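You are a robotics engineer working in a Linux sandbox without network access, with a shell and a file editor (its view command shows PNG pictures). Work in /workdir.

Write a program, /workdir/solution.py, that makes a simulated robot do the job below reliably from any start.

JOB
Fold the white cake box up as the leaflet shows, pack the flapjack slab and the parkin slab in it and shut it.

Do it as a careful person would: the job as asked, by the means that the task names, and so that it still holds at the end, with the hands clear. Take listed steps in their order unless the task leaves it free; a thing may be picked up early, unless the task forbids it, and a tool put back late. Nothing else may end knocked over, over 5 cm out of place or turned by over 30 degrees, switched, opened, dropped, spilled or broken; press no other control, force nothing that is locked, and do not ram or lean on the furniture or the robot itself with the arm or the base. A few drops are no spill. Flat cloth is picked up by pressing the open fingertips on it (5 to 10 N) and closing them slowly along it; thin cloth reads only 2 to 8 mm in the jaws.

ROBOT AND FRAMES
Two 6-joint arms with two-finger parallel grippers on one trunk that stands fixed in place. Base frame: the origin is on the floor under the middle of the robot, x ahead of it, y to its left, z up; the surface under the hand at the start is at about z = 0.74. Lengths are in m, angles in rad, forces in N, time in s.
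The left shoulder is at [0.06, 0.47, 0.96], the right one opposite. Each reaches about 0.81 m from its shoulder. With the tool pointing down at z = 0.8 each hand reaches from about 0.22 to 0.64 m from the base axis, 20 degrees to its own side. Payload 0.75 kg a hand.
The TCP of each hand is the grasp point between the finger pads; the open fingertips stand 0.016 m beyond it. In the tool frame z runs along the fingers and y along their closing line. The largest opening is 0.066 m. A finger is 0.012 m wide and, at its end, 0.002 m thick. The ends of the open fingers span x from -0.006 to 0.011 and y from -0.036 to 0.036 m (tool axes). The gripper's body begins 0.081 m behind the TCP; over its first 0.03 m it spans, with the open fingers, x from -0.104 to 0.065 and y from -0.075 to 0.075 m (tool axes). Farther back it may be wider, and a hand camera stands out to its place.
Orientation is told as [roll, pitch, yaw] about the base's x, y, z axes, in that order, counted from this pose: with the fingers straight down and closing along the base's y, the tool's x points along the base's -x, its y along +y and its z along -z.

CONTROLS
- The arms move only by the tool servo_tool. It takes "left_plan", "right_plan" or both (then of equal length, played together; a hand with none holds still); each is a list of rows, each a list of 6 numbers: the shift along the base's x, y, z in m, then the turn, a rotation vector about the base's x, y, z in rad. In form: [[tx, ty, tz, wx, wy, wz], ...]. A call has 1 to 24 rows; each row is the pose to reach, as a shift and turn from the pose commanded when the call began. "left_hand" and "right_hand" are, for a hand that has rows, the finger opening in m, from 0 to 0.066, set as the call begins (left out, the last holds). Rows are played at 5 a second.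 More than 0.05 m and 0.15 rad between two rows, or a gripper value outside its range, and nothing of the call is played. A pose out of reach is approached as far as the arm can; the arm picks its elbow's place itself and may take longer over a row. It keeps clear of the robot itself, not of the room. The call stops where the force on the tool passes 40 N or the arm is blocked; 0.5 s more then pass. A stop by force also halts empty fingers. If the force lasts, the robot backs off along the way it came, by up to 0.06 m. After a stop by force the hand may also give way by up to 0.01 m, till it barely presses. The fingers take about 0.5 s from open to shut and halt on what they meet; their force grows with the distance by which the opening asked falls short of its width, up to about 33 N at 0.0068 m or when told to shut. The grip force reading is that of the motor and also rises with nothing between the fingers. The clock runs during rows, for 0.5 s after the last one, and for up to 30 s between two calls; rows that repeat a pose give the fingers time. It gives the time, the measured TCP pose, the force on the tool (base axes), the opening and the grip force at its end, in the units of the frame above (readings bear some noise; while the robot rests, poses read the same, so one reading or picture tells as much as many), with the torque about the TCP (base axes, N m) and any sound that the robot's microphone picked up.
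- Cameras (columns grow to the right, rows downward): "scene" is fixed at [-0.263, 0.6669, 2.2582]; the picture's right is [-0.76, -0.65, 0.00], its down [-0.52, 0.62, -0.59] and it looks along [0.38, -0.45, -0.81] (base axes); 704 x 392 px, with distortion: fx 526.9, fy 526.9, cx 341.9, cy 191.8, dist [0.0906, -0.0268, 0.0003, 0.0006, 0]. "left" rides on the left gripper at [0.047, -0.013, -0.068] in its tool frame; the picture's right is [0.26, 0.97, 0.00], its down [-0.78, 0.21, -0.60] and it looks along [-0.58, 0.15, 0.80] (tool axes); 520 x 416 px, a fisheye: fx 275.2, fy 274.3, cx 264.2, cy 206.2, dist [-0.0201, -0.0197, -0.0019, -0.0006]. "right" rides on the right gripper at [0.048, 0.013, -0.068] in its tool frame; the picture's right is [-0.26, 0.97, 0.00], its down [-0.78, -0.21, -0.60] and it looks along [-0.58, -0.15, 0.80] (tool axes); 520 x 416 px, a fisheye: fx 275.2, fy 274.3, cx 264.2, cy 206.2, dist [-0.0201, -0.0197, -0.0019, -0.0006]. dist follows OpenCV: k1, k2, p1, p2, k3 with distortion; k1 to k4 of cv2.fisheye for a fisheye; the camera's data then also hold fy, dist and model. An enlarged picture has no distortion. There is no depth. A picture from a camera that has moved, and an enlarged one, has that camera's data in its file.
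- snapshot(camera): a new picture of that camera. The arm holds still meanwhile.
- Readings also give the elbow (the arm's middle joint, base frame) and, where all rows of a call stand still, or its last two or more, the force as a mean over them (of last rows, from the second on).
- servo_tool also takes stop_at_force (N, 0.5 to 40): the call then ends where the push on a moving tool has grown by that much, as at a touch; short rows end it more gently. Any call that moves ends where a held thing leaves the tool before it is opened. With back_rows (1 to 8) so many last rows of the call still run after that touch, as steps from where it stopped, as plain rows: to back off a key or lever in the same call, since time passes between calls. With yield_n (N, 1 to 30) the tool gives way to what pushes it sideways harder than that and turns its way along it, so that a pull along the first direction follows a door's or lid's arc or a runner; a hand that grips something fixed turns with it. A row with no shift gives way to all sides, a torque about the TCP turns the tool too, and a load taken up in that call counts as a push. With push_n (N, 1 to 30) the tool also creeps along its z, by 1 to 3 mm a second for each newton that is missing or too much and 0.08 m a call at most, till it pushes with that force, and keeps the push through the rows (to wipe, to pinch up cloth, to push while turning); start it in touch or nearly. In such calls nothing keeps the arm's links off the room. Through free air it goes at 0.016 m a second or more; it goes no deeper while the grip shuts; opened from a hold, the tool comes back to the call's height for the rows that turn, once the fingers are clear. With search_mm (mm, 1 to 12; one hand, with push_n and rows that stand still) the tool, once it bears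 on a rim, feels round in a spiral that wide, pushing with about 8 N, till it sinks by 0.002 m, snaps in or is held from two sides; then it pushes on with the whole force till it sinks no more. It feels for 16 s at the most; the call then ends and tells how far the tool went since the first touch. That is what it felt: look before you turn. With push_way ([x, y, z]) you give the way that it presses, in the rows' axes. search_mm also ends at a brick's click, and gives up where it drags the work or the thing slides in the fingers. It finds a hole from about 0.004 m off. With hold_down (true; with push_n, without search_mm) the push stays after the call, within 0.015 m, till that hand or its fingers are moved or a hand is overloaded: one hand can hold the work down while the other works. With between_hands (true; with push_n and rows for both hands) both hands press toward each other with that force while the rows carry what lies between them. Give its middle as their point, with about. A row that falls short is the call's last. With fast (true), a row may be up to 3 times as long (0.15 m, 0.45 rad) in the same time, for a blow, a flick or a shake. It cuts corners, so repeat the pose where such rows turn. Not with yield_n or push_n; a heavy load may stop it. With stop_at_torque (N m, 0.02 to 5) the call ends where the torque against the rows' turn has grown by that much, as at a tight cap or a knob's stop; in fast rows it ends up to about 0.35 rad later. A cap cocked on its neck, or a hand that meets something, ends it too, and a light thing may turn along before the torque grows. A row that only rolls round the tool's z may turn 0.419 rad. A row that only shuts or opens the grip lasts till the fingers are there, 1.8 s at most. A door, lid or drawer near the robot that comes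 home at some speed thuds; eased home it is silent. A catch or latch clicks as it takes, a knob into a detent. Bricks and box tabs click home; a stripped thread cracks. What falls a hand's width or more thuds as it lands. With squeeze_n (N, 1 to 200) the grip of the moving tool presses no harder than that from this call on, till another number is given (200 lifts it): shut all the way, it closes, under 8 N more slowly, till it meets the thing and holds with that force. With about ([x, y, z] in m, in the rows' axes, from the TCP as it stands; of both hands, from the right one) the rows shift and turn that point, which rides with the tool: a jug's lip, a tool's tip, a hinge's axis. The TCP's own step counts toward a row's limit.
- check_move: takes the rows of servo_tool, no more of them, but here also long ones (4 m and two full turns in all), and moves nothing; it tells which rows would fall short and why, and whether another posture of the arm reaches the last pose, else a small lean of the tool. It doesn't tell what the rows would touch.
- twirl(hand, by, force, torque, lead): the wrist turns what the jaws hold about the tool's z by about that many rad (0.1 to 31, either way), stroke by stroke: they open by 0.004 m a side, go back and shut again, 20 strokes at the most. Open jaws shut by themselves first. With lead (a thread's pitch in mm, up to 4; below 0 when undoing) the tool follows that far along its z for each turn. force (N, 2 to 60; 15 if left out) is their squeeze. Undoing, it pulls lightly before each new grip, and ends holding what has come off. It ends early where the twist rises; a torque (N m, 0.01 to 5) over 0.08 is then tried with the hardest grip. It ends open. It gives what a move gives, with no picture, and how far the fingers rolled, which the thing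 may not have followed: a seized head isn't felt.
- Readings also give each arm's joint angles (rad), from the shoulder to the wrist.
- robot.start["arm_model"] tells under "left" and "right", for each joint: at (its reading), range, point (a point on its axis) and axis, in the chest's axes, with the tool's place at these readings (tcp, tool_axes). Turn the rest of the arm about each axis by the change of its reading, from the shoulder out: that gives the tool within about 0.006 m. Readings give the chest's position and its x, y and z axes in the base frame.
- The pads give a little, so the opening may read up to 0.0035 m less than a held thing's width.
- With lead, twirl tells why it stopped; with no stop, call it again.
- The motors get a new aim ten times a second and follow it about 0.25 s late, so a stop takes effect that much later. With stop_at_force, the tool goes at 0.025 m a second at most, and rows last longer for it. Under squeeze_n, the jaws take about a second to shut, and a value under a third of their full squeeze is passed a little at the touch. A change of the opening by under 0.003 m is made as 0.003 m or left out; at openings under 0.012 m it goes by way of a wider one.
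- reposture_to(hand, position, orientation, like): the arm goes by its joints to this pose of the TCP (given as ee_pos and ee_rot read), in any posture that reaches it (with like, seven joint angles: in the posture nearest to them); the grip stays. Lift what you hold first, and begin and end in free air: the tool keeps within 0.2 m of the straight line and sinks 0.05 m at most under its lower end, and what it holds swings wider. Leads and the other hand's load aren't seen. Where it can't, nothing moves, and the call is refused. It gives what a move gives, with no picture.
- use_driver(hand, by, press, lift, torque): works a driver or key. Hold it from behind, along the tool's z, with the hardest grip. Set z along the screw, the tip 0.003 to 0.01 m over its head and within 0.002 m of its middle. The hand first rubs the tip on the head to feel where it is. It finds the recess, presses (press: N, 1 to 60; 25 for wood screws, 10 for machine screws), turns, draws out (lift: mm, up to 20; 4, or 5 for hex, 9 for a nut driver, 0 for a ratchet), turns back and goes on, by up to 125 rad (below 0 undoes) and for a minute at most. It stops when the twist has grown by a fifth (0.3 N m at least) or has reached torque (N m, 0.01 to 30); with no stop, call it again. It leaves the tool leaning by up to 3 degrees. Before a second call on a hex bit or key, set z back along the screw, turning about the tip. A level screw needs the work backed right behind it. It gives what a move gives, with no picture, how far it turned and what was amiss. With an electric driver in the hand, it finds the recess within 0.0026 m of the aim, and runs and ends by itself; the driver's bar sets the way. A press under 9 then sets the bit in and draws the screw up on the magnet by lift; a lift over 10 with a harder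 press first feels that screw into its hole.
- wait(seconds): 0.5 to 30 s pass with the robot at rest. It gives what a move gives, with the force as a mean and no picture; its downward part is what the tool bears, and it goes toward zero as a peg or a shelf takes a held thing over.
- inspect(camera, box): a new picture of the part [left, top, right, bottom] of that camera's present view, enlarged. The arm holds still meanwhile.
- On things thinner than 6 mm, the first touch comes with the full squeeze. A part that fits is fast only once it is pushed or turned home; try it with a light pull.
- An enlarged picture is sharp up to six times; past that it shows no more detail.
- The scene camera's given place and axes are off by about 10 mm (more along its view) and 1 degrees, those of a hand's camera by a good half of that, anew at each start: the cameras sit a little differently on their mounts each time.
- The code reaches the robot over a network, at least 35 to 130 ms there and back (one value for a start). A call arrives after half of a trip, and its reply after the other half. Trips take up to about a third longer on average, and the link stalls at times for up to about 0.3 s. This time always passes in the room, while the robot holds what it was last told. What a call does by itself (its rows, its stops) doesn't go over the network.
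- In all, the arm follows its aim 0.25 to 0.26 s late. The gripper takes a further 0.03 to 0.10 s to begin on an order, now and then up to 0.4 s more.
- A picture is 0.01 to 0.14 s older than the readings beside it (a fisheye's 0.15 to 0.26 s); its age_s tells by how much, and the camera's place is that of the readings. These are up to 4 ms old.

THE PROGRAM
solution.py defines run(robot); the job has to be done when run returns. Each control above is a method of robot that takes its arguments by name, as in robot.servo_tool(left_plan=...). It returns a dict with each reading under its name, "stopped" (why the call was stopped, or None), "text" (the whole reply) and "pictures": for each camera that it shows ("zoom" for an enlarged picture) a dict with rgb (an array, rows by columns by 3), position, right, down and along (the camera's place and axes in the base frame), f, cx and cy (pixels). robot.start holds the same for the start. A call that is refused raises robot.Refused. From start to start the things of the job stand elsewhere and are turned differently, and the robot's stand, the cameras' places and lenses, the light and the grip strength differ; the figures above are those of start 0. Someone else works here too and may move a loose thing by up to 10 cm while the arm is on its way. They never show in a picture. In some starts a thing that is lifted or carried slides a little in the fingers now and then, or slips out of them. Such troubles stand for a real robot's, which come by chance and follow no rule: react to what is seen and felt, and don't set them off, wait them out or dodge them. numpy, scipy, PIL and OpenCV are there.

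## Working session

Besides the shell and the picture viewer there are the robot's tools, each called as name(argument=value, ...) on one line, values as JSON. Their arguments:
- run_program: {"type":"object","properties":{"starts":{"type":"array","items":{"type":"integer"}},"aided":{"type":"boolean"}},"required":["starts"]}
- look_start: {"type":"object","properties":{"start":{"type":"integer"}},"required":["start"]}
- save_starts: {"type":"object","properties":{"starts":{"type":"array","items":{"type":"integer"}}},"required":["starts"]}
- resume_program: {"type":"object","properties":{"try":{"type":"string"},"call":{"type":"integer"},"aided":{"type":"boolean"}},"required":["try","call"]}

Start 0 reads:
time: 0.0
left_ee_pos: [0.3456, 0.072, 1.0072]
left_ee_rot: [0.019, 0.014, -0.004]
left_ft_force: [-0.4, -0.2, 0.8]
left_moment: [0.0, -0.01, 0.0]
left_opening: 0.0659
left_gripper_force: 0.0
left_joint angles: [0.948, 0.496, 0.0, 1.038, 0.002, 1.632, 0.944]
left_elbow: [0.174, 0.3119, 1.1959]
right_ee_pos: [0.3351, -0.2494, 1.055]
right_ee_rot: [-0.01, 0.016, 0.002]
right_ft_force: [0.4, -0.4, -0.2]
right_moment: [-0.02, -0.01, 0.02]
right_opening: 0.0659
right_gripper_force: 0.2
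right_joint angles: [0.675, -0.009, 0.0, 1.599, 0.002, 1.571, 0.672]
right_elbow: [0.1039, -0.4341, 1.2609]
chest position: [-0.0, -0.0001, 0.9599]
chest axes: [[1.0, -0.0002, 0.0], [0.0002, 1.0, 0.0], [0.0, 0.0, 1.0]]
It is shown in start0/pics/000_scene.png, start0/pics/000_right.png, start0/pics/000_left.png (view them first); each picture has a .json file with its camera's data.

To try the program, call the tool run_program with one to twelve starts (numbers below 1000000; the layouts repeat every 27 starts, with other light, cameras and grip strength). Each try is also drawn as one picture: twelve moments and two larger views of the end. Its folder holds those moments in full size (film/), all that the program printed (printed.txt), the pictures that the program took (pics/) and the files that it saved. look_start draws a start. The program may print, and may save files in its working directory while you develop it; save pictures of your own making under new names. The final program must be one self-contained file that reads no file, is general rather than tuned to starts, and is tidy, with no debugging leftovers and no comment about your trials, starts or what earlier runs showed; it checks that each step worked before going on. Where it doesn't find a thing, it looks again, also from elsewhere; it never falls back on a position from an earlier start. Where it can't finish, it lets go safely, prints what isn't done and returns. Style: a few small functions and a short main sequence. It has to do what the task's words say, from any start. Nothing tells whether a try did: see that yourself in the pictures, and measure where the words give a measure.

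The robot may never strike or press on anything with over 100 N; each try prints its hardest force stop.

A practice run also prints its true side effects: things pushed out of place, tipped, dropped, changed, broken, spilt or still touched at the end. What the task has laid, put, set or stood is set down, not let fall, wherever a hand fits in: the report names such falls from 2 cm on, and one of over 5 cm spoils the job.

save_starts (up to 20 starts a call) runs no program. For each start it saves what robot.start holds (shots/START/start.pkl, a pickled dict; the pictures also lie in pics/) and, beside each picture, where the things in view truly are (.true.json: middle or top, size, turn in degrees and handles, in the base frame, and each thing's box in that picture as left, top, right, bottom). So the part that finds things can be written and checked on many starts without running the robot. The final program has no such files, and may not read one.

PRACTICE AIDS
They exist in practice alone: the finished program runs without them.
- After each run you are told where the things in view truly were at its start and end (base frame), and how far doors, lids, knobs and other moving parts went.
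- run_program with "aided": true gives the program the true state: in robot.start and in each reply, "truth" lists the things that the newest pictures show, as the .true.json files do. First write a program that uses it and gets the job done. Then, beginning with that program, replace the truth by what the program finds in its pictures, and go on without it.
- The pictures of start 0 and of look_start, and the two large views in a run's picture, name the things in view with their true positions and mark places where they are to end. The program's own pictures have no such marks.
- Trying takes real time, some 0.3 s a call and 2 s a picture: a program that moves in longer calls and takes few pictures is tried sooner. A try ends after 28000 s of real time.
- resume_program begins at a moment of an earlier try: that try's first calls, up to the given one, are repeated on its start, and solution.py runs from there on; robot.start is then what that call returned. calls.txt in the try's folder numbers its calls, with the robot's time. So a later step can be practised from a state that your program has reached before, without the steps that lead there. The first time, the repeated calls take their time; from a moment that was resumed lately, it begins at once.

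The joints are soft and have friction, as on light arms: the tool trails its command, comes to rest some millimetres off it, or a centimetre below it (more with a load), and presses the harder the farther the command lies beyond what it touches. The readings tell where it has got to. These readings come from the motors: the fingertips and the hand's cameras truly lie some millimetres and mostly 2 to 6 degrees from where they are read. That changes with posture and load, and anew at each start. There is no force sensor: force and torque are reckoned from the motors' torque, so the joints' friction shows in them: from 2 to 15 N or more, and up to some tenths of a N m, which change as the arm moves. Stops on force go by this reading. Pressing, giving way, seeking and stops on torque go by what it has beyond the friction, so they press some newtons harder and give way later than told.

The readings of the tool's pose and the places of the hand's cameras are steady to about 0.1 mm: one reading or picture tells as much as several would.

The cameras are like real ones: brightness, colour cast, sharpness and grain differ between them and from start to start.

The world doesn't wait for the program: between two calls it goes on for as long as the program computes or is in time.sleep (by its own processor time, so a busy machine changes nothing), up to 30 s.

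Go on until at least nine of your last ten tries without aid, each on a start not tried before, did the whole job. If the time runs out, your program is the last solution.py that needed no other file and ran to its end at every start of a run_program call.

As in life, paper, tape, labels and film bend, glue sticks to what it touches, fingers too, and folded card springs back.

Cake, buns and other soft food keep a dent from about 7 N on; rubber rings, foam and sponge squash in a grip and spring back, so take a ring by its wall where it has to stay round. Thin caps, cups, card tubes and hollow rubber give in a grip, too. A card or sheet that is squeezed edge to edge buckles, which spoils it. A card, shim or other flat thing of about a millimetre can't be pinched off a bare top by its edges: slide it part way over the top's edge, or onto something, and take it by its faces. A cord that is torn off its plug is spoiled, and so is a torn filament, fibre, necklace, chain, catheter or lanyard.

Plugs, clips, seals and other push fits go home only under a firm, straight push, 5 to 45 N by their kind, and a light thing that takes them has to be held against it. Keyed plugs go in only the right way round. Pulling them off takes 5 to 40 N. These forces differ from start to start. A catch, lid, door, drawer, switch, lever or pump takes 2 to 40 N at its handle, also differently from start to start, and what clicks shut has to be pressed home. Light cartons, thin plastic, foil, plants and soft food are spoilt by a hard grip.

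```bash
cd /workdir; ls -laR . | head -50; cat start0/pics/*.json; nproc; free -g; python3 -V
```

```text
.:
total 16
drwxr-xr-x  4 agent agent 4096 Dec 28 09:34 .
drwxr-xr-x 22 root  root  4096 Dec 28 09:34 ..
drwxr-xr-x  2 agent agent 4096 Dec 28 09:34 pics
drwxr-xr-x  3 agent agent 4096 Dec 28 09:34 start0

./pics:
total 8
drwxr-xr-x 2 agent agent 4096 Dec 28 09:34 .
drwxr-xr-x 4 agent agent 4096 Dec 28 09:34 ..

./start0:
total 12
drwxr-xr-x 3 agent agent 4096 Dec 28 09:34 .
drwxr-xr-x 4 agent agent 4096 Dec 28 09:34 ..
drwxr-xr-x 2 agent agent 4096 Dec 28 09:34 pics

./start0/pics:
total 1120
drwxr-xr-x 2 agent agent   4096 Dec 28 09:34 .
drwxr-xr-x 3 agent agent   4096 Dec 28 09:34 ..
-rw-r--r-- 1 agent agent    277 Jan  1  1970 000_left.json
-rw-r--r-- 1 agent agent 323962 Jan  1  1970 000_left.png
-rw-r--r-- 1 agent agent    276 Jan  1  1970 000_right.json
-rw-r--r-- 1 agent agent 336957 Jan  1  1970 000_right.png
-rw-r--r-- 1 agent agent    275 Jan  1  1970 000_scene.json
-rw-r--r-- 1 agent agent 458486 Jan  1  1970 000_scene.png
{"position": [0.2985, 0.0578, 1.0752], "right": [-0.2518, 0.9676, 0.0218], "down": [0.7848, 0.1909, 0.5896], "along": [0.5664, 0.1656, -0.8074], "f": 275.2, "cx": 264.2, "cy": 206.2, "fy": 274.3, "dist": [-0.0201, -0.0197, -0.0019, -0.0006], "model": "fisheye", "age_s": 0.205}{"position": [0.289, -0.236, 1.1242], "right": [0.2558, 0.9666, -0.014], "down": [0.7851, -0.1993, 0.5865], "along": [0.5641, -0.161, -0.8099], "f": 275.2, "cx": 264.2, "cy": 206.2, "fy": 274.3, "dist": [-0.0201, -0.0197, -0.0019, -0.0006], "model": "fisheye", "age_s": 0.231}{"position": [-0.263, 0.6669, 2.2582], "right": [-0.7618, -0.6478, 0.0], "down": [-0.5239, 0.6161, -0.5881], "along": [0.381, -0.448, -0.8088], "f": 526.9, "cx": 341.9, "cy": 191.8, "fy": 526.9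, "dist": [0.0906, -0.0268, 0.0003, 0.0006, 0], "model": "radial", "age_s": 0.033}2
               total        used        free      shared  buff/cache   available
Mem:               3           0           3           0           0           3
Swap:              0           0           0
Python 3.13.15
```

View /workdir/start0/pics/000_scene.png

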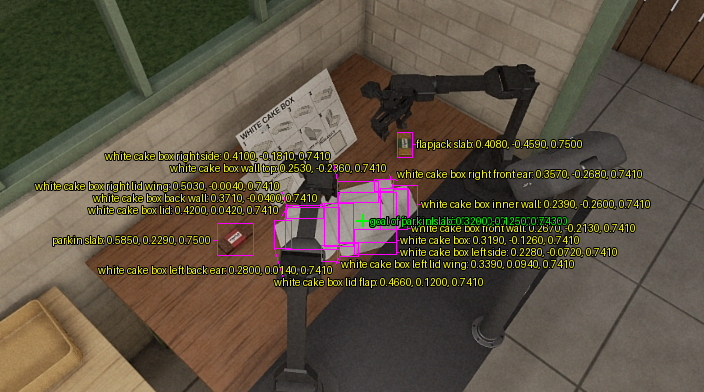

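View /workdir/start0/pics/000_left.png

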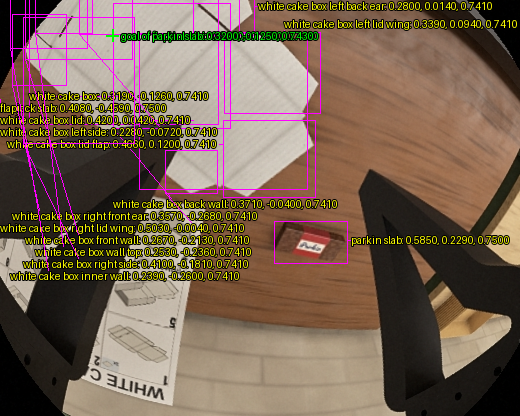

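View /workdir/start0/pics/000_right.png

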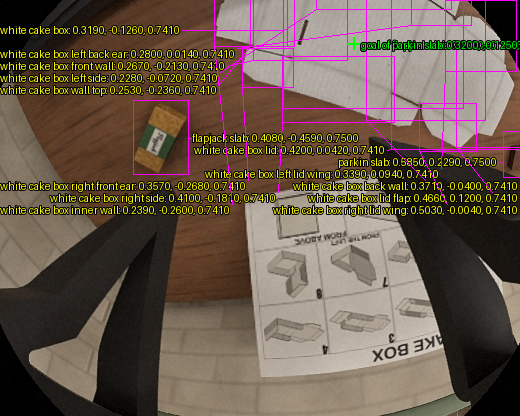

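save_starts(starts=[0,1,2,3,4,5,6,7,8,9,10,11,12,13])

```text
shots/0: start.pkl, pics/000_scene.true.json, pics/000_right.true.json, pics/000_left.true.json
shots/1: start.pkl, pics/000_scene.true.json, pics/000_right.true.json, pics/000_left.true.json
shots/2: start.pkl, pics/000_scene.true.json, pics/000_right.true.json, pics/000_left.true.json
shots/3: start.pkl, pics/000_scene.true.json, pics/000_right.true.json, pics/000_left.true.json
shots/4: start.pkl, pics/000_scene.true.json, pics/000_right.true.json, pics/000_left.true.json
shots/5: start.pkl, pics/000_scene.true.json, pics/000_right.true.json, pics/000_left.true.json
shots/6: start.pkl, pics/000_scene.true.json, pics/000_right.true.json, pics/000_left.true.json
shots/7: start.pkl, pics/000_scene.true.json, pics/000_right.true.json, pics/000_left.true.json
shots/8: start.pkl, pics/000_scene.true.json, pics/000_right.true.json, pics/000_left.true.json
shots/9: start.pkl, pics/000_scene.true.json, pics/000_right.true.json, pics/000_left.true.json
shots/10: start.pkl, pics/000_scene.true.json, pics/000_right.true.json, pics/000_left.true.json
shots/11: start.pkl, pics/000_scene.true.json, pics/000_right.true.json, pics/000_left.true.json
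shots/12: start.pkl, pics/000_scene.true.json, pics/000_right.true.json, pics/000_left.true.json
shots/13: start.pkl, pics/000_scene.true.json, pics/000_right.true.json, pics/000_left.true.json
```

```bash
cd /workdir; ls -R shots | head -40; cat shots/0/pics/*scene.true.json; pip list 2>/dev/null
```

```text
shots:
0
1
10
11
12
13
2
3
4
5
6
7
8
9

shots/0:
pics
start.pkl

shots/0/pics:
000_left.json
000_left.png
000_left.true.json
000_right.json
000_right.png
000_right.true.json
000_scene.json
000_scene.png
000_scene.true.json

shots/1:
pics
start.pkl

shots/1/pics:
000_left.json
000_left.png
000_left.true.json
000_right.json
{"time_s": 0.0, "things": [{"name": "white cake box", "centre": [0.319, -0.126, 0.741], "size": [0.163, 0.153, 0.003], "yaw": -31.0, "tilt": 0, "foot_top_z": [0.74, 0.743], "box": [338, 192, 396, 242]}, {"name": "flapjack slab", "centre": [0.408, -0.459, 0.75], "size": [0.11, 0.05, 0.02], "yaw": -51.0, "tilt": 0, "foot_top_z": [0.74, 0.76], "box": [397, 132, 412, 157]}, {"name": "white cake box inside", "top": [0.32, -0.125, 0.743], "size": [0.136, 0.116], "yaw": -31.0}, {"name": "parkin slab", "centre": [0.585, 0.229, 0.75], "size": [0.11, 0.05, 0.02], "yaw": 87.0, "tilt": 0, "foot_top_z": [0.74, 0.76], "box": [217, 223, 253, 255]}, {"name": "white cake box left lid wing", "centre": [0.339, 0.094, 0.741], "handles": [[0.333, 0.11, 0.741]], "moves": "turns", "axis": [0.51, 0.86, 0.0], "pivot": [0.354, 0.082, 0.741], "now": 0.0, "shut_open": [90.0, 0.0], "box": [321, 245, 337, 261]}, {"name": "white cake box lid", "centre": [0.42, 0.042, 0.741], "moves": "turns", "axis": [0.86, -0.51, 0.0], "pivot": [0.383, -0.019, 0.741], "now": 0.0, "shut_open": [90.0, 0.0], "box": [285, 207, 339, 249]}, {"name": "white cake box left back ear", "centre": [0.28,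 0.014, 0.741], "handles": [[0.299, 0.026, 0.741]], "moves": "turns", "axis": [0.86, -0.51, 0.0], "pivot": [0.265, -0.009, 0.741], "now": 0.0, "shut_open": [90.0, 0.0], "box": [339, 243, 358, 256]}, {"name": "white cake box back wall", "centre": [0.371, -0.04, 0.741], "moves": "turns", "axis": [0.86, -0.51, 0.0], "pivot": [0.358, -0.061, 0.741], "now": -0.0, "shut_open": [90.0, 0.0], "box": [324, 203, 353, 246]}, {"name": "white cake box lid flap", "centre": [0.466, 0.12, 0.741], "handles": [[0.473, 0.131, 0.741]], "moves": "turns", "axis": [0.86, -0.51, 0.0], "pivot": [0.456, 0.103, 0.741], "now": 0.0, "shut_open": [90.0, 0.0], "box": [274, 220, 291, 248]}, {"name": "white cake box right front ear", "centre": [0.357, -0.268, 0.741], "handles": [[0.342, -0.286, 0.741]], "moves": "turns", "axis": [-0.86, 0.51, 0.0], "pivot": [0.373, -0.244, 0.741], "now": -0.0, "shut_open": [90.0, 0.0], "box": [374, 179, 393, 191]}, {"name": "white cake box right lid wing", "centre": [0.503, -0.004, 0.741], "handles": [[0.52, -0.002, 0.741]], "moves": "turns", "axis": [-0.51, -0.86, 0.0], "pivot": [0.486, 0.003, 0.741], "now": 0.0, "shut_open": [90.0, 0.0], "box": [286, 205, 323, 218]}, {"name": "white cake box front wall", "centre": [0.267, -0.213, 0.741], "moves": "turns", "axis": [-0.86, 0.51, 0.0], "pivot": [0.28, -0.192, 0.741], "now": -0.0, "shut_open": [90.0, 0.0], "box": [380, 188, 407, 229]}, {"name": "white cake box left side", "centre": [0.228, -0.072, 0.741], "moves": "turns", "axis": [0.51, 0.86, 0.0], "pivot": [0.249, -0.085, 0.741], "now": -0.0, "shut_open": [90.0, 0.0], "box": [354, 229, 396, 254]}, {"name": "white cake box wall top", "centre": [0.253, -0.236, 0.741], "moves": "turns", "axis": [-0.86, 0.51, 0.0], "pivot": [0.255, -0.233, 0.741], "now": -0.0, "shut_open": [90.0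, 0.0], "box": [393, 189, 408, 220]}, {"name": "white cake box right side", "centre": [0.41, -0.181, 0.741], "moves": "turns", "axis": [-0.51, -0.86, 0.0], "pivot": [0.389, -0.168, 0.741], "now": -0.0, "shut_open": [90.0, 0.0], "box": [337, 181, 378, 202]}, {"name": "white cake box inner wall", "centre": [0.239, -0.26, 0.741], "handles": [[0.231, -0.273, 0.741]], "moves": "turns", "axis": [-0.86, 0.51, 0.0], "pivot": [0.251, -0.239, 0.741], "now": 0.0, "shut_open": [90.0, 0.0], "box": [393, 185, 417, 218]}]}
```

```bash
cd /workdir; python3 -c "
import json,glob
for s in range(14):
    t=json.load(open(f'shots/{s}/pics/000_scene.true.json'))['things']
    print(s,[(x['name'],x.get('centre',x.get('top')),x.get('size'),x.get('yaw')) for x in t if 'moves' not in x])
for s in [0,1]:
  t=json.load(open(f'shots/{s}/pics/000_scene.true.json'))['things']
  for x in t: print(x)
import pickle
d=pickle.load(open('shots/0/start.pkl','rb'))
for k,v in d.items():
    if k!='pictures': print(k,v)
print({k:list(v) for k,v in d['pictures'].items()})
"
python3 -c "
from PIL import Image
ims=[Image.open(f'/workdir/shots/{s}/pics/000_scene.png') for s in range(12)]
W=Image.new('RGB',(704*3,392*4))
for i,m in enumerate(ims): W.paste(m,((i%3)*704,(i//3)*392))
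W.save('/tmp/m.png')
"; python3 -c "import scipy,cv2,numpy;print(scipy.__version__,cv2.__version__,numpy.__version__)"; python3 -c "import matplotlib" ; python3 -c "import mujoco"
```

```text
0 [('white cake box', [0.319, -0.126, 0.741], [0.163, 0.153, 0.003], -31.0), ('flapjack slab', [0.408, -0.459, 0.75], [0.11, 0.05, 0.02], -51.0), ('white cake box inside', [0.32, -0.125, 0.743], [0.136, 0.116], -31.0), ('parkin slab', [0.585, 0.229, 0.75], [0.11, 0.05, 0.02], 87.0)]
1 [('white cake box', [0.4, 0.031, 0.741], [0.163, 0.153, 0.003], 39.0), ('flapjack slab', [0.385, -0.275, 0.75], [0.11, 0.05, 0.02], -132.0), ('white cake box inside', [0.399, 0.032, 0.743], [0.136, 0.116], 39.0), ('parkin slab', [0.304, 0.388, 0.75], [0.11, 0.05, 0.02], 114.0)]
2 [('white cake box', [0.392, 0.07, 0.741], [0.163, 0.153, 0.003], -165.0), ('flapjack slab', [0.275, -0.322, 0.75], [0.11, 0.05, 0.02], -161.0), ('white cake box inside', [0.393, 0.068, 0.743], [0.136, 0.116], -165.0), ('parkin slab', [0.467, 0.364, 0.75], [0.11, 0.05, 0.02], -141.0)]
3 [('white cake box', [0.423, -0.049, 0.741], [0.163, 0.153, 0.003], 0.0), ('flapjack slab', [0.517, -0.402, 0.75], [0.11, 0.05, 0.02], 89.0), ('white cake box inside', [0.423, -0.047, 0.743], [0.136, 0.116], 0.0), ('parkin slab', [0.362, 0.371, 0.75], [0.11, 0.05, 0.02], 60.0)]
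4 [('white cake box', [0.396, -0.109, 0.741], [0.163, 0.153, 0.003], -5.0), ('flapjack slab', [0.517, -0.426, 0.75], [0.11, 0.05, 0.02], -117.0), ('white cake box inside', [0.396, -0.108, 0.743], [0.136, 0.116], -5.0), ('parkin slab', [0.305, 0.37, 0.75], [0.11, 0.05, 0.02], -129.0)]
5 [('white cake box', [0.473, -0.015, 0.741], [0.163, 0.153, 0.003], -8.0), ('flapjack slab', [0.458, -0.288, 0.75], [0.11, 0.05, 0.02], -129.0), ('white cake box inside', [0.474, -0.013, 0.743], [0.136, 0.116], -8.0), ('parkin slab', [0.383, 0.352, 0.75], [0.11, 0.05, 0.02], 42.0)]
6 [('white cake box', [0.384, -0.069, 0.741], [0.163, 0.153, 0.003], 0.0), ('flapjack slab', [0.555, -0.346, 0.75], [0.11, 0.05, 0.02], 44.0), ('white cake box inside', [0.384, -0.067, 0.743], [0.136, 0.116], 0.0), ('parkin slab', [0.569, 0.322, 0.75], [0.11, 0.05, 0.02], 42.0)]
7 [('white cake box', [0.326, 0.155, 0.741], [0.163, 0.153, 0.003], -158.0), ('flapjack slab', [0.391, -0.247, 0.75], [0.11, 0.05, 0.02], -146.0), ('white cake box inside', [0.327, 0.153, 0.743], [0.136, 0.116], -158.0), ('parkin slab', [0.587, 0.352, 0.75], [0.11, 0.05, 0.02], -70.0)]
8 [('white cake box', [0.478, -0.098, 0.741], [0.163, 0.153, 0.003], 23.0), ('flapjack slab', [0.482, -0.334, 0.75], [0.11, 0.05, 0.02], 161.0), ('white cake box inside', [0.477, -0.097, 0.743], [0.136, 0.116], 23.0), ('parkin slab', [0.546, 0.363, 0.75], [0.11, 0.05, 0.02], 58.0)]
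9 [('white cake box', [0.45, -0.102, 0.741], [0.163, 0.153, 0.003], 23.0), ('flapjack slab', [0.342, -0.338, 0.75], [0.11, 0.05, 0.02], 3.0), ('white cake box inside', [0.45, -0.1, 0.743], [0.136, 0.116], 23.0), ('parkin slab', [0.54, 0.326, 0.75], [0.11, 0.05, 0.02], -47.0)]
10 [('white cake box', [0.354, -0.033, 0.741], [0.163, 0.153, 0.003], -32.0), ('flapjack slab', [0.295, -0.283, 0.75], [0.11, 0.05, 0.02], -45.0), ('white cake box inside', [0.355, -0.031, 0.743], [0.136, 0.116], -32.0), ('parkin slab', [0.297, 0.386, 0.75], [0.11, 0.05, 0.02], -76.0)]
11 [('white cake box', [0.336, 0.004, 0.741], [0.163, 0.153, 0.003], 1.0), ('flapjack slab', [0.413, -0.319, 0.75], [0.11, 0.05, 0.02], -60.0), ('white cake box inside', [0.336, 0.006, 0.743], [0.136, 0.116], 1.0), ('parkin slab', [0.545, 0.309, 0.75], [0.11, 0.05, 0.02], 88.0)]
12 [('white cake box', [0.405, -0.085, 0.741], [0.163, 0.153, 0.003], 42.0), ('flapjack slab', [0.329, -0.375, 0.75], [0.11, 0.05, 0.02], -51.0), ('white cake box inside', [0.404, -0.084, 0.743], [0.136, 0.116], 42.0), ('parkin slab', [0.498, 0.231, 0.75], [0.11, 0.05, 0.02], -92.0)]
13 [('white cake box', [0.496, -0.027, 0.741], [0.163, 0.153, 0.003], 5.0), ('flapjack slab', [0.422, -0.357, 0.75], [0.11, 0.05, 0.02], -164.0), ('white cake box inside', [0.496, -0.025, 0.743], [0.136, 0.116], 5.0), ('parkin slab', [0.362, 0.371, 0.75], [0.11, 0.05, 0.02], 34.0)]
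{'name': 'white cake box', 'centre': [0.319, -0.126, 0.741], 'size': [0.163, 0.153, 0.003], 'yaw': -31.0, 'tilt': 0, 'foot_top_z': [0.74, 0.743], 'box': [338, 192, 396, 242]}
{'name': 'flapjack slab', 'centre': [0.408, -0.459, 0.75], 'size': [0.11, 0.05, 0.02], 'yaw': -51.0, 'tilt': 0, 'foot_top_z': [0.74, 0.76], 'box': [397, 132, 412, 157]}
{'name': 'white cake box inside', 'top': [0.32, -0.125, 0.743], 'size': [0.136, 0.116], 'yaw': -31.0}
{'name': 'parkin slab', 'centre': [0.585, 0.229, 0.75], 'size': [0.11, 0.05, 0.02], 'yaw': 87.0, 'tilt': 0, 'foot_top_z': [0.74, 0.76], 'box': [217, 223, 253, 255]}
{'name': 'white cake box left lid wing', 'centre': [0.339, 0.094, 0.741], 'handles': [[0.333, 0.11, 0.741]], 'moves': 'turns', 'axis': [0.51, 0.86, 0.0], 'pivot': [0.354, 0.082, 0.741], 'now': 0.0, 'shut_open': [90.0, 0.0], 'box': [321, 245, 337, 261]}
{'name': 'white cake box lid', 'centre': [0.42, 0.042, 0.741], 'moves': 'turns', 'axis': [0.86, -0.51, 0.0], 'pivot': [0.383, -0.019, 0.741], 'now': 0.0, 'shut_open': [90.0, 0.0], 'box': [285, 207, 339, 249]}
{'name': 'white cake box left back ear', 'centre': [0.28, 0.014, 0.741], 'handles': [[0.299, 0.026, 0.741]], 'moves': 'turns', 'axis': [0.86, -0.51, 0.0], 'pivot': [0.265, -0.009, 0.741], 'now': 0.0, 'shut_open': [90.0, 0.0], 'box': [339, 243, 358, 256]}
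{'name': 'white cake box back wall', 'centre': [0.371, -0.04, 0.741], 'moves': 'turns', 'axis': [0.86, -0.51, 0.0], 'pivot': [0.358, -0.061, 0.741], 'now': -0.0, 'shut_open': [90.0, 0.0], 'box': [324, 203, 353, 246]}
{'name': 'white cake box lid flap', 'centre': [0.466, 0.12, 0.741], 'handles': [[0.473, 0.131, 0.741]], 'moves': 'turns', 'axis': [0.86, -0.51, 0.0], 'pivot': [0.456, 0.103, 0.741], 'now': 0.0, 'shut_open': [90.0, 0.0], 'box': [274, 220, 291, 248]}
{'name': 'white cake box right front ear', 'centre': [0.357, -0.268, 0.741], 'handles': [[0.342, -0.286, 0.741]], 'moves': 'turns', 'axis': [-0.86, 0.51, 0.0], 'pivot': [0.373, -0.244, 0.741], 'now': -0.0, 'shut_open': [90.0, 0.0], 'box': [374, 179, 393, 191]}
{'name': 'white cake box right lid wing', 'centre': [0.503, -0.004, 0.741], 'handles': [[0.52, -0.002, 0.741]], 'moves': 'turns', 'axis': [-0.51, -0.86, 0.0], 'pivot': [0.486, 0.003, 0.741], 'now': 0.0, 'shut_open': [90.0, 0.0], 'box': [286, 205, 323, 218]}
{'name': 'white cake box front wall', 'centre': [0.267, -0.213, 0.741], 'moves': 'turns', 'axis': [-0.86, 0.51, 0.0], 'pivot': [0.28, -0.192, 0.741], 'now': -0.0, 'shut_open': [90.0, 0.0], 'box': [380, 188, 407, 229]}
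{'name': 'white cake box left side', 'centre': [0.228, -0.072, 0.741], 'moves': 'turns', 'axis': [0.51, 0.86, 0.0], 'pivot': [0.249, -0.085, 0.741], 'now': -0.0, 'shut_open': [90.0, 0.0], 'box': [354, 229, 396, 254]}
{'name': 'white cake box wall top', 'centre': [0.253, -0.236, 0.741], 'moves': 'turns', 'axis': [-0.86, 0.51, 0.0], 'pivot': [0.255, -0.233, 0.741], 'now': -0.0, 'shut_open': [90.0, 0.0], 'box': [393, 189, 408, 220]}
{'name': 'white cake box right side', 'centre': [0.41, -0.181, 0.741], 'moves': 'turns', 'axis': [-0.51, -0.86, 0.0], 'pivot': [0.389, -0.168, 0.741], 'now': -0.0, 'shut_open': [90.0, 0.0], 'box': [337, 181, 378, 202]}
{'name': 'white cake box inner wall', 'centre': [0.239, -0.26, 0.741], 'handles': [[0.231, -0.273, 0.741]], 'moves': 'turns', 'axis': [-0.86, 0.51, 0.0], 'pivot': [0.251, -0.239, 0.741], 'now': 0.0, 'shut_open': [90.0, 0.0], 'box': [393, 185, 417, 218]}
{'name': 'white cake box', 'centre': [0.4, 0.031, 0.741], 'size': [0.163, 0.153, 0.003], 'yaw': 39.0, 'tilt': 0, 'foot_top_z': [0.74, 0.743], 'box': [274, 131, 359, 206]}
{'name': 'flapjack slab', 'centre': [0.385, -0.275, 0.75], 'size': [0.11, 0.05, 0.02], 'yaw': -132.0, 'tilt': 0, 'foot_top_z': [0.74, 0.76], 'box': [407, 124, 450, 152]}
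{'name': 'white cake box inside', 'top': [0.399, 0.032, 0.743], 'size': [0.136, 0.116], 'yaw': 39.0}
{'name': 'parkin slab', 'centre': [0.304, 0.388, 0.75], 'size': [0.11, 0.05, 0.02], 'yaw': 114.0, 'tilt': 0, 'foot_top_z': [0.74, 0.76], 'box': [160, 221, 214, 269]}
{'name': 'white cake box right back ear', 'centre': [0.42, 0.175, 0.741], 'handles': [[0.404, 0.188, 0.741]], 'moves': 'turns', 'axis': [0.78, 0.62, 0.0], 'pivot': [0.437, 0.154, 0.741], 'now': 0.0, 'shut_open': [90.0, 0.0], 'box': [252, 165, 275, 189]}
{'name': 'white cake box right lid wing', 'centre': [0.35, 0.246, 0.741], 'handles': [[0.354, 0.263, 0.741]], 'moves': 'turns', 'axis': [0.62, -0.78, 0.0], 'pivot': [0.338, 0.232, 0.741], 'now': 0.0, 'shut_open': [90.0, 0.0], 'box': [224, 191, 263, 233]}
{'name': 'white cake box back wall', 'centre': [0.337, 0.109, 0.741], 'moves': 'turns', 'axis': [0.78, 0.62, 0.0], 'pivot': [0.352, 0.09, 0.741], 'now': -0.0, 'shut_open': [90.0, 0.0], 'box': [264, 175, 327, 222]}
{'name': 'white cake box lid', 'centre': [0.277, 0.184, 0.741], 'moves': 'turns', 'axis': [0.78, 0.62, 0.0], 'pivot': [0.322, 0.128, 0.741], 'now': -0.0, 'shut_open': [90.0, 0.0], 'box': [230, 190, 315, 262]}
{'name': 'white cake box right side', 'centre': [0.482, 0.096, 0.741], 'moves': 'turns', 'axis': [0.62, -0.78, 0.0], 'pivot': [0.463, 0.081, 0.741], 'now': -0.0, 'shut_open': [90.0, 0.0], 'box': [261, 123, 306, 174]}
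{'name': 'white cake box left side', 'centre': [0.317, -0.035, 0.741], 'moves': 'turns', 'axis': [-0.62, 0.78, 0.0], 'pivot': [0.336, -0.02, 0.741], 'now': 0.0, 'shut_open': [90.0, 0.0], 'box': [328, 161, 373, 214]}
{'name': 'white cake box lid flap', 'centre': [0.221, 0.255, 0.741], 'handles': [[0.213, 0.265, 0.741]], 'moves': 'turns', 'axis': [0.78, 0.62, 0.0], 'pivot': [0.233, 0.24, 0.741], 'now': 0.0, 'shut_open': [90.0, 0.0], 'box': [226, 236, 270, 269]}
{'name': 'white cake box left front ear', 'centre': [0.381, -0.115, 0.741], 'handles': [[0.403, -0.127, 0.741]], 'moves': 'turns', 'axis': [-0.78, -0.62, 0.0], 'pivot': [0.362, -0.093, 0.741], 'now': -0.0, 'shut_open': [90.0, 0.0], 'box': [359, 144, 381, 169]}
{'name': 'white cake box left back ear', 'centre': [0.255, 0.043, 0.741], 'handles': [[0.25, 0.065, 0.741]], 'moves': 'turns', 'axis': [0.78, 0.62, 0.0], 'pivot': [0.271, 0.022, 0.741], 'now': 0.0, 'shut_open': [90.0, 0.0], 'box': [317, 206, 344, 230]}
{'name': 'white cake box left lid wing', 'centre': [0.201, 0.127, 0.741], 'handles': [[0.183, 0.127, 0.741]], 'moves': 'turns', 'axis': [-0.62, 0.78, 0.0], 'pivot': [0.217, 0.136, 0.741], 'now': 0.0, 'shut_open': [90.0, 0.0], 'box': [293, 223, 318, 254]}
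{'name': 'white cake box right front ear', 'centre': [0.546, 0.016, 0.741], 'handles': [[0.557, -0.004, 0.741]], 'moves': 'turns', 'axis': [-0.78, -0.62, 0.0], 'pivot': [0.528, 0.039, 0.741], 'now': -0.0, 'shut_open': [90.0, 0.0], 'box': [293, 110, 318, 131]}
{'name': 'white cake box front wall', 'centre': [0.462, -0.048, 0.741], 'moves': 'turns', 'axis': [-0.78, -0.62, 0.0], 'pivot': [0.447, -0.029, 0.741], 'now': -0.0, 'shut_open': [90.0, 0.0], 'box': [308, 118, 364, 159]}
stopped None
text time: 0.0
left_ee_pos: [0.3456, 0.072, 1.0072]
left_ee_rot: [0.019, 0.014, -0.004]
left_ft_force: [-0.4, -0.2, 0.8]
left_moment: [0.0, -0.01, 0.0]
left_opening: 0.0659
left_gripper_force: 0.0
left_joint angles: [0.948, 0.496, 0.0, 1.038, 0.002, 1.632, 0.944]
left_elbow: [0.174, 0.3119, 1.1959]
right_ee_pos: [0.3351, -0.2494, 1.055]
right_ee_rot: [-0.01, 0.016, 0.002]
right_ft_force: [0.4, -0.4, -0.2]
right_moment: [-0.02, -0.01, 0.02]
right_opening: 0.0659
right_gripper_force: 0.2
right_joint angles: [0.675, -0.009, 0.0, 1.599, 0.002, 1.571, 0.672]
right_elbow: [0.1039, -0.4341, 1.2609]
chest position: [-0.0, -0.0001, 0.9599]
chest axes: [[1.0, -0.0002, 0.0], [0.0002, 1.0, 0.0], [0.0, 0.0, 1.0]]
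time 0.0
left_ee_pos [0.3456, 0.072, 1.0072]
left_ee_rot [0.019, 0.014, -0.004]
left_ft_force [-0.4, -0.2, 0.8]
left_moment [0.0, -0.01, 0.0]
left_opening 0.0659
left_gripper_force 0.0
left_joint angles [0.948, 0.496, 0.0, 1.038, 0.002, 1.632, 0.944]
left_elbow [0.174, 0.3119, 1.1959]
right_ee_pos [0.3351, -0.2494, 1.055]
right_ee_rot [-0.01, 0.016, 0.002]
right_ft_force [0.4, -0.4, -0.2]
right_moment [-0.02, -0.01, 0.02]
right_opening 0.0659
right_gripper_force 0.2
right_joint angles [0.675, -0.009, 0.0, 1.599, 0.002, 1.571, 0.672]
right_elbow [0.1039, -0.4341, 1.2609]
chest position [-0.0, -0.0001, 0.9599]
chest axes [[1.0, -0.0002, 0.0], [0.0002, 1.0, 0.0], [0.0, 0.0, 1.0]]
arm_model {'left': {'at': [0.94754, 0.49515, 0.0, 1.0383, 0.00175, 1.63241, 0.94387], 'range': [[-3.05433, 3.05433], [-1.81514, 1.22173], [0.0, 0.0], [0.03491, 3.10669], [-3.05433, 3.05433], [-1.8326, 2.19911], [-3.05433, 3.05433]], 'point': [[0.06, 0.47, -0.0481], [0.06, 0.47, 0.0], [0.06, 0.47, 0.0], [0.1738, 0.3117, 0.2357], [0.2904, 0.1494, 0.2431], [0.3487, 0.0683, 0.2469], [0.3471, 0.0702, 0.1422]], 'axis': [[0.0, 0.0, -1.0], [0.812, 0.5836, 0.0], [0.0, 0.0, 0.0], [0.812, 0.5836, 0.0], [-0.5832, 0.8115, -0.0373], [0.8121, 0.5836, -0.0017], [0.0155, -0.0187, 0.9997]], 'slides': [False, False, False, False, False, False, False], 'tcp': [0.3457, 0.072, 0.0472], 'tool_axes': [[-0.9999, 0.0028, 0.0147], [0.0031, 0.9998, 0.0186], [-0.0147, 0.0187, -0.9997]]}, 'right': {'at': [0.67492, -0.0089, 0.0, 1.59907, 0.00244, 1.57167, 0.67265], 'range': [[-3.05433, 3.05433], [-1.81514, 1.22173], [0.0, 0.0], [0.03491, 3.10669], [-3.05433, 3.05433], [-1.8326, 2.19911], [-3.05433, 3.05433]], 'point': [[0.06, -0.47, -0.048], [0.06, -0.47, 0.0], [0.06, -0.47, 0.0], [0.1044, -0.4345, 0.3005], [0.2605, -0.3095, 0.2967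], [0.3386, -0.2471, 0.2947], [0.3368, -0.2482, 0.19]], 'axis': [[0.0, 0.0, 1.0], [-0.6248, 0.7808, 0.0], [0.0, 0.0, 0.0], [-0.6248, 0.7808, 0.0], [0.7806, 0.6247, -0.0193], [-0.6248, 0.7808, 0.0024], [-0.0172, -0.0107, -0.9998]], 'slides': [False, False, False, False, False, False, False], 'tcp': [0.3352, -0.2492, 0.095], 'tool_axes': [[-0.9999, -0.0013, 0.0165], [-0.0015, 0.9999, -0.0107], [-0.0164, -0.0107, -0.9998]]}}
{'scene': ['position', 'right', 'down', 'along', 'f', 'cx', 'cy', 'fy', 'dist', 'model', 'age_s', 'rgb'], 'right': ['position', 'right', 'down', 'along', 'f', 'cx', 'cy', 'fy', 'dist', 'model', 'age_s', 'rgb'], 'left': ['position', 'right', 'down', 'along', 'f', 'cx', 'cy', 'fy', 'dist', 'model', 'age_s', 'rgb']}
1.16.1 4.12.0 2.3.5Traceback (most recent call last):
  File "<string>", line 1, in <module>
    import matplotlib
ModuleNotFoundError: No module named 'matplotlib'
```

View /tmp/m.png

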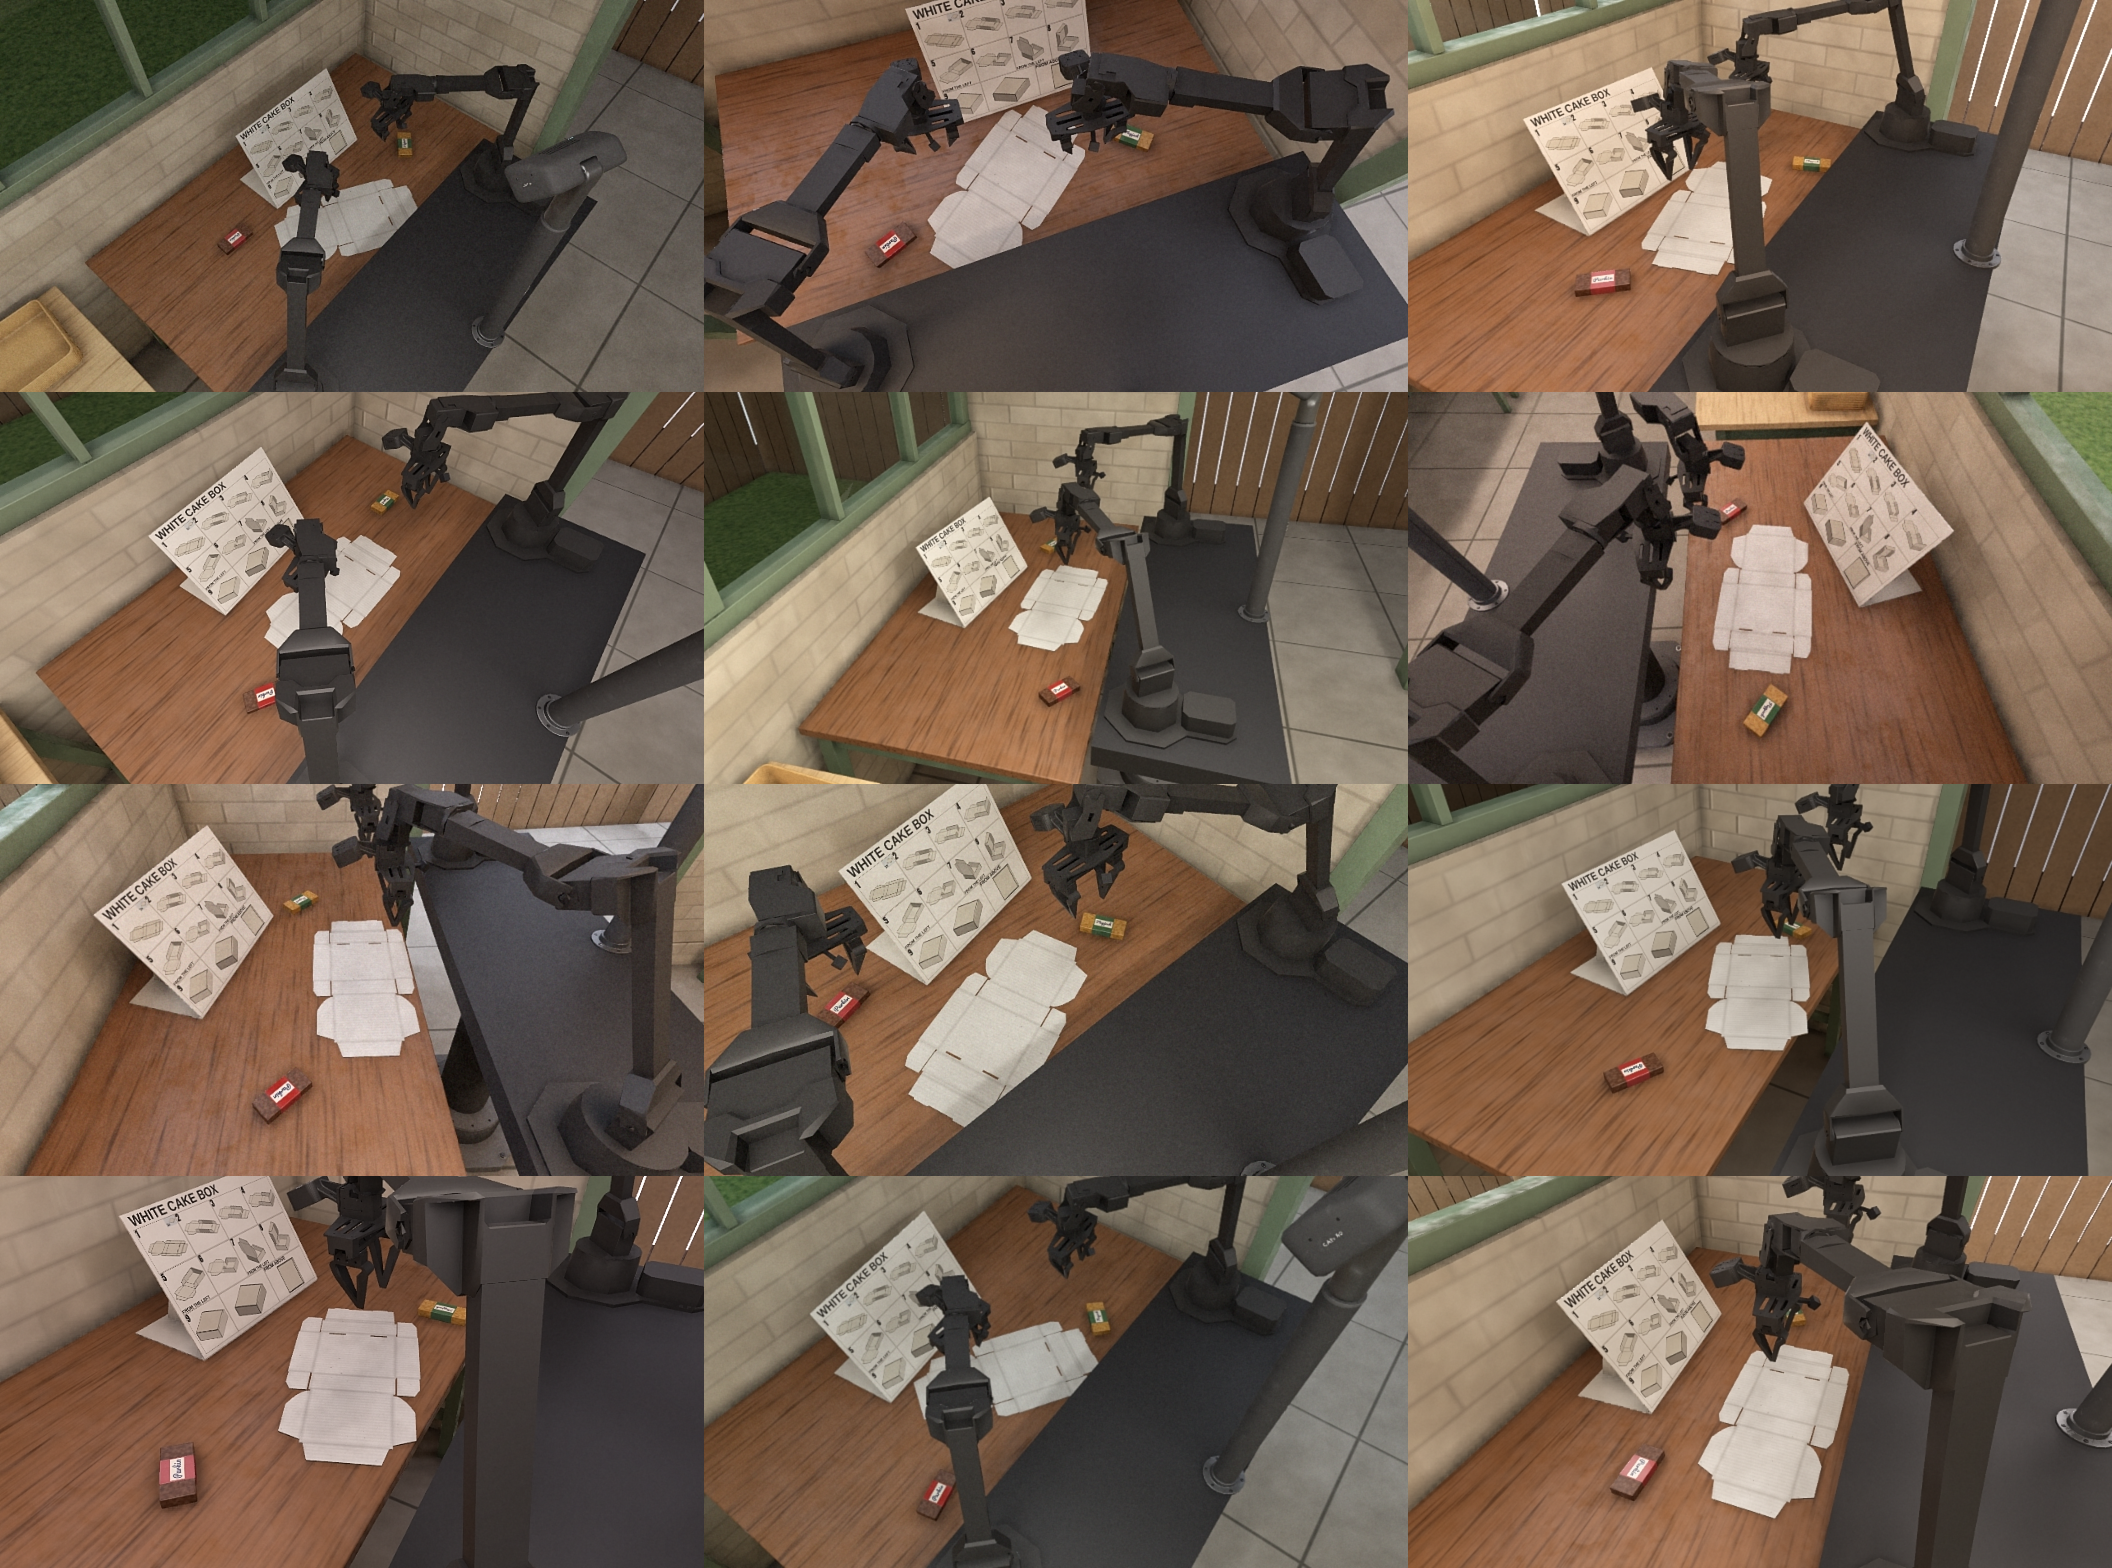

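save_starts(starts=[14,15,16,17,18,19,20,21,22,23,24,25,26])

```text
shots/14: start.pkl, pics/000_scene.true.json, pics/000_right.true.json, pics/000_left.true.json
shots/15: start.pkl, pics/000_scene.true.json, pics/000_right.true.json, pics/000_left.true.json
shots/16: start.pkl, pics/000_scene.true.json, pics/000_right.true.json, pics/000_left.true.json
shots/17: start.pkl, pics/000_scene.true.json, pics/000_right.true.json, pics/000_left.true.json
shots/18: start.pkl, pics/000_scene.true.json, pics/000_right.true.json, pics/000_left.true.json
shots/19: start.pkl, pics/000_scene.true.json, pics/000_right.true.json, pics/000_left.true.json
shots/20: start.pkl, pics/000_scene.true.json, pics/000_right.true.json, pics/000_left.true.json
shots/21: start.pkl, pics/000_scene.true.json, pics/000_right.true.json, pics/000_left.true.json
shots/22: start.pkl, pics/000_scene.true.json, pics/000_right.true.json, pics/000_left.true.json
shots/23: start.pkl, pics/000_scene.true.json, pics/000_right.true.json, pics/000_left.true.json
shots/24: start.pkl, pics/000_scene.true.json, pics/000_right.true.json, pics/000_left.true.json
shots/25: start.pkl, pics/000_scene.true.json, pics/000_right.true.json, pics/000_left.true.json
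shots/26: start.pkl, pics/000_scene.true.json, pics/000_right.true.json, pics/000_left.true.json
```

```bash
cd /workdir; cat > solution.py <<'E'
import numpy as np
def run(robot):
    print(robot.start['truth'])
    print([m for m in dir(robot) if not m.startswith('_')])
    r=robot.servo_tool(left_plan=[[0,0.04*i,0.01*i,0,0,0] for i in range(1,9)],right_plan=[[0,-0.03*i,0.01*i,0,0,0] for i in range(1,9)])
    print({k:v for k,v in r.items() if k!='pictures'}, list(r['pictures']))
    for b in ([125,0,345,200],[130,40,230,130],[170,20,270,110],[210,0,310,90],[160,90,260,180],[200,60,300,150],[240,40,340,130],[190,130,390,350],[200,230,330,350],[260,130,390,250]):
        r=robot.inspect(camera='scene',box=b)
        print(r['text'], {k:v for k,v in r['pictures']['zoom'].items() if k!='rgb'}, r['pictures']['zoom']['rgb'].shape)
E
```

```text
(no output)
```

run_program(starts=[7], aided=true)

```text
start 7: the program ran to its end; ended at 4 s after 11 calls; force stops 0; side effects: none; picture: runs/003_start7/film.png
truly, at the start (base frame, m): white cake box middle [0.326, 0.155, 0.741], turned -158.0 degrees; flapjack slab middle [0.391, -0.247, 0.75], turned -146.0 degrees; white cake box inside top [0.327, 0.153, 0.743], turned -158.0 degrees; parkin slab middle [0.587, 0.352, 0.75], turned -70.0 degrees; white cake box left front ear middle [0.385, 0.289, 0.741], turned to -0.0 degrees (shut 90.0, open 0.0); white cake box left side middle [0.424, 0.194, 0.741], turned to -0.0 degrees (shut 90.0, open 0.0); white cake box right lid wing middle [0.312, -0.066, 0.741], turned to 0.0 degrees (shut 90.0, open 0.0); white cake box wall top middle [0.278, 0.273, 0.741], turned to -0.0 degrees (shut 90.0, open 0.0); white cake box front wall middle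 [0.288, 0.248, 0.741], turned to -0.0 degrees (shut 90.0, open 0.0); white cake box inner wall middle [0.268, 0.298, 0.741], turned to 0.0 degrees (shut 90.0, open 0.0); white cake box right back ear middle [0.266, 0.022, 0.741], turned to 0.0 degrees (shut 90.0, open 0.0); white cake box lid middle [0.399, -0.027, 0.741], turned to 0.0 degrees (shut 90.0, open 0.0); white cake box back wall middle [0.364, 0.061, 0.741], turned to -0.0 degrees (shut 90.0, open 0.0); white cake box lid flap middle [0.433, -0.112, 0.741], turned to 0.0 degrees (shut 90.0, open 0.0); white cake box left back ear middle [0.461, 0.101, 0.741], turned to 0.0 degrees (shut 90.0, open 0.0); white cake box right side middle [0.228, 0.115, 0.741], turned to 0.0 degrees (shut 90.0, open 0.0)
truly, at the end (base frame, m): white cake box middle [0.326, 0.155, 0.741], turned -158.0 degrees; flapjack slab middle [0.391, -0.247, 0.75], turned -146.0 degrees; white cake box inside top [0.327, 0.153, 0.743], turned -158.0 degrees; parkin slab middle [0.587, 0.352, 0.75], turned -70.0 degrees
truly, parts that move: white cake box left front ear turns from 90 (shut) to 0 (open) degrees: -0 at the start, -0 to -0 on the way, -0 at the end; white cake box left side turns from 90 (shut) to 0 (open) degrees: -0 at the start, -0 to -0 on the way, -0 at the end; white cake box right lid wing turns from 90 (shut) to 0 (open) degrees: 0 at the start, 0 to 0 on the way, 0 at the end; white cake box wall top turns from 90 (shut) to 0 (open) degrees: -0 at the start, -0 to -0 on the way, -0 at the end; white cake box front wall turns from 90 (shut) to 0 (open) degrees: -0 at the start, -0 to -0 on the way, -0 at the end; white cake box inner wall turns from 90 (shut) to 0 (open) degrees: 0 at the start, 0 to 0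 on the way, 0 at the end; white cake box right back ear turns from 90 (shut) to 0 (open) degrees: 0 at the start, 0 to 0 on the way, 0 at the end; white cake box lid turns from 90 (shut) to 0 (open) degrees: 0 at the start, 0 to 0 on the way, 0 at the end
, 'along': array([ 0.4265, -0.3743, -0.8234]), 'f': 1987.4, 'cx': 1050.2, 'cy': 656.5, 'age_s': 0.047} (390, 704, 3)
4.40 times; it has an f, cx and cy of its own {'position': array([-0.0635,  0.369 ,  1.6117]), 'right': array([-0.6596, -0.7516,  0.    ]), 'down': array([-0.6189,  0.5431, -0.5675]), 'along': array([ 0.4265, -0.3743, -0.8234]), 'f': 1992.9, 'cx': 880.7, 'cy': 745.1, 'age_s': 0.045} (390, 704, 3)
4.42 times; it has an f, cx and cy of its own {'position': array([-0.0635,  0.369 ,  1.6117]), 'right': array([-0.6596, -0.7516,  0.    ]), 'down': array([-0.6189,  0.5431, -0.5675]), 'along': array([ 0.4265, -0.3743, -0.8234]), 'f': 2003.8, 'cx': 709.9, 'cy': 835.4, 'age_s': 0.042} (390, 704, 3)
4.37 times; it has an f, cx and cy of its own {'position': array([-0.0635,  0.369 ,  1.6117]), 'right': array([-0.6596, -0.7516,  0.    ]), 'down': array([-0.6189,  0.5431, -0.5675]), 'along': array([ 0.4265, -0.3743, -0.8234]), 'f': 1978.5, 'cx': 921.4, 'cy': 441.2, 'age_s': 0.046} (390, 704, 3)
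4.37 times; it has an f, cx and cy of its own {'position': array([-0.0635,  0.369 ,  1.6117]), 'right': array([-0.6596, -0.7516,  0.    ]), 'down': array([-0.6189,  0.5431, -0.5675]), 'along': array([ 0.4265, -0.3743, -0.8234]), 'f': 1980.2, 'cx': 750.2, 'cy': 571.3, 'age_s': 0.033} (390, 704, 3)
4.39 times; it has an f, cx and cy of its own {'position': array([-0.0635,  0.369 ,  1.6117]), 'right': array([-0.6596, -0.7516,  0.    ]), 'down': array([-0.6189,  0.5431, -0.5675]), 'along': array([ 0.4265, -0.3743, -0.8234]), 'f': 1989.3, 'cx': 578.5, 'cy': 659.9, 'age_s': 0.02} (390, 704, 3)
1.79 times; it has an f, cx and cy of its own {'position': array([-0.0635,  0.369 ,  1.6117]), 'right': array([-0.6596, -0.7516,  0.    ]), 'down': array([-0.6189,  0.5431, -0.5675]), 'along': array([ 0.4265, -0.3743, -0.8234]), 'f': 811.5, 'cx': 443.6, 'cy': 110.3, 'age_s': 0.017} (390, 704, 3)
3.29 times; it has an f, cx and cy of its own {'position': array([-0.0635,  0.369 ,  1.6117]), 'right': array([-0.6596, -0.7516,  0.    ]), 'down': array([-0.6189,  0.5431, -0.5675]), 'along': array([ 0.4265, -0.3743, -0.8234]), 'f': 1491.3, 'cx': 602.9, 'cy': -124.7, 'age_s': 0.034} (390, 704, 3)
3.26 times; it has an f, cx and cy of its own {'position': array([-0.0635,  0.369 ,  1.6117]), 'right': array([-0.6596, -0.7516,  0.    ]), 'down': array([-0.6189,  0.5431, -0.5675]), 'along': array([ 0.4265, -0.3743, -0.8234]), 'f': 1477.2, 'cx': 406.6, 'cy': 200.9, 'age_s': 0.031} (390, 704, 3)
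```

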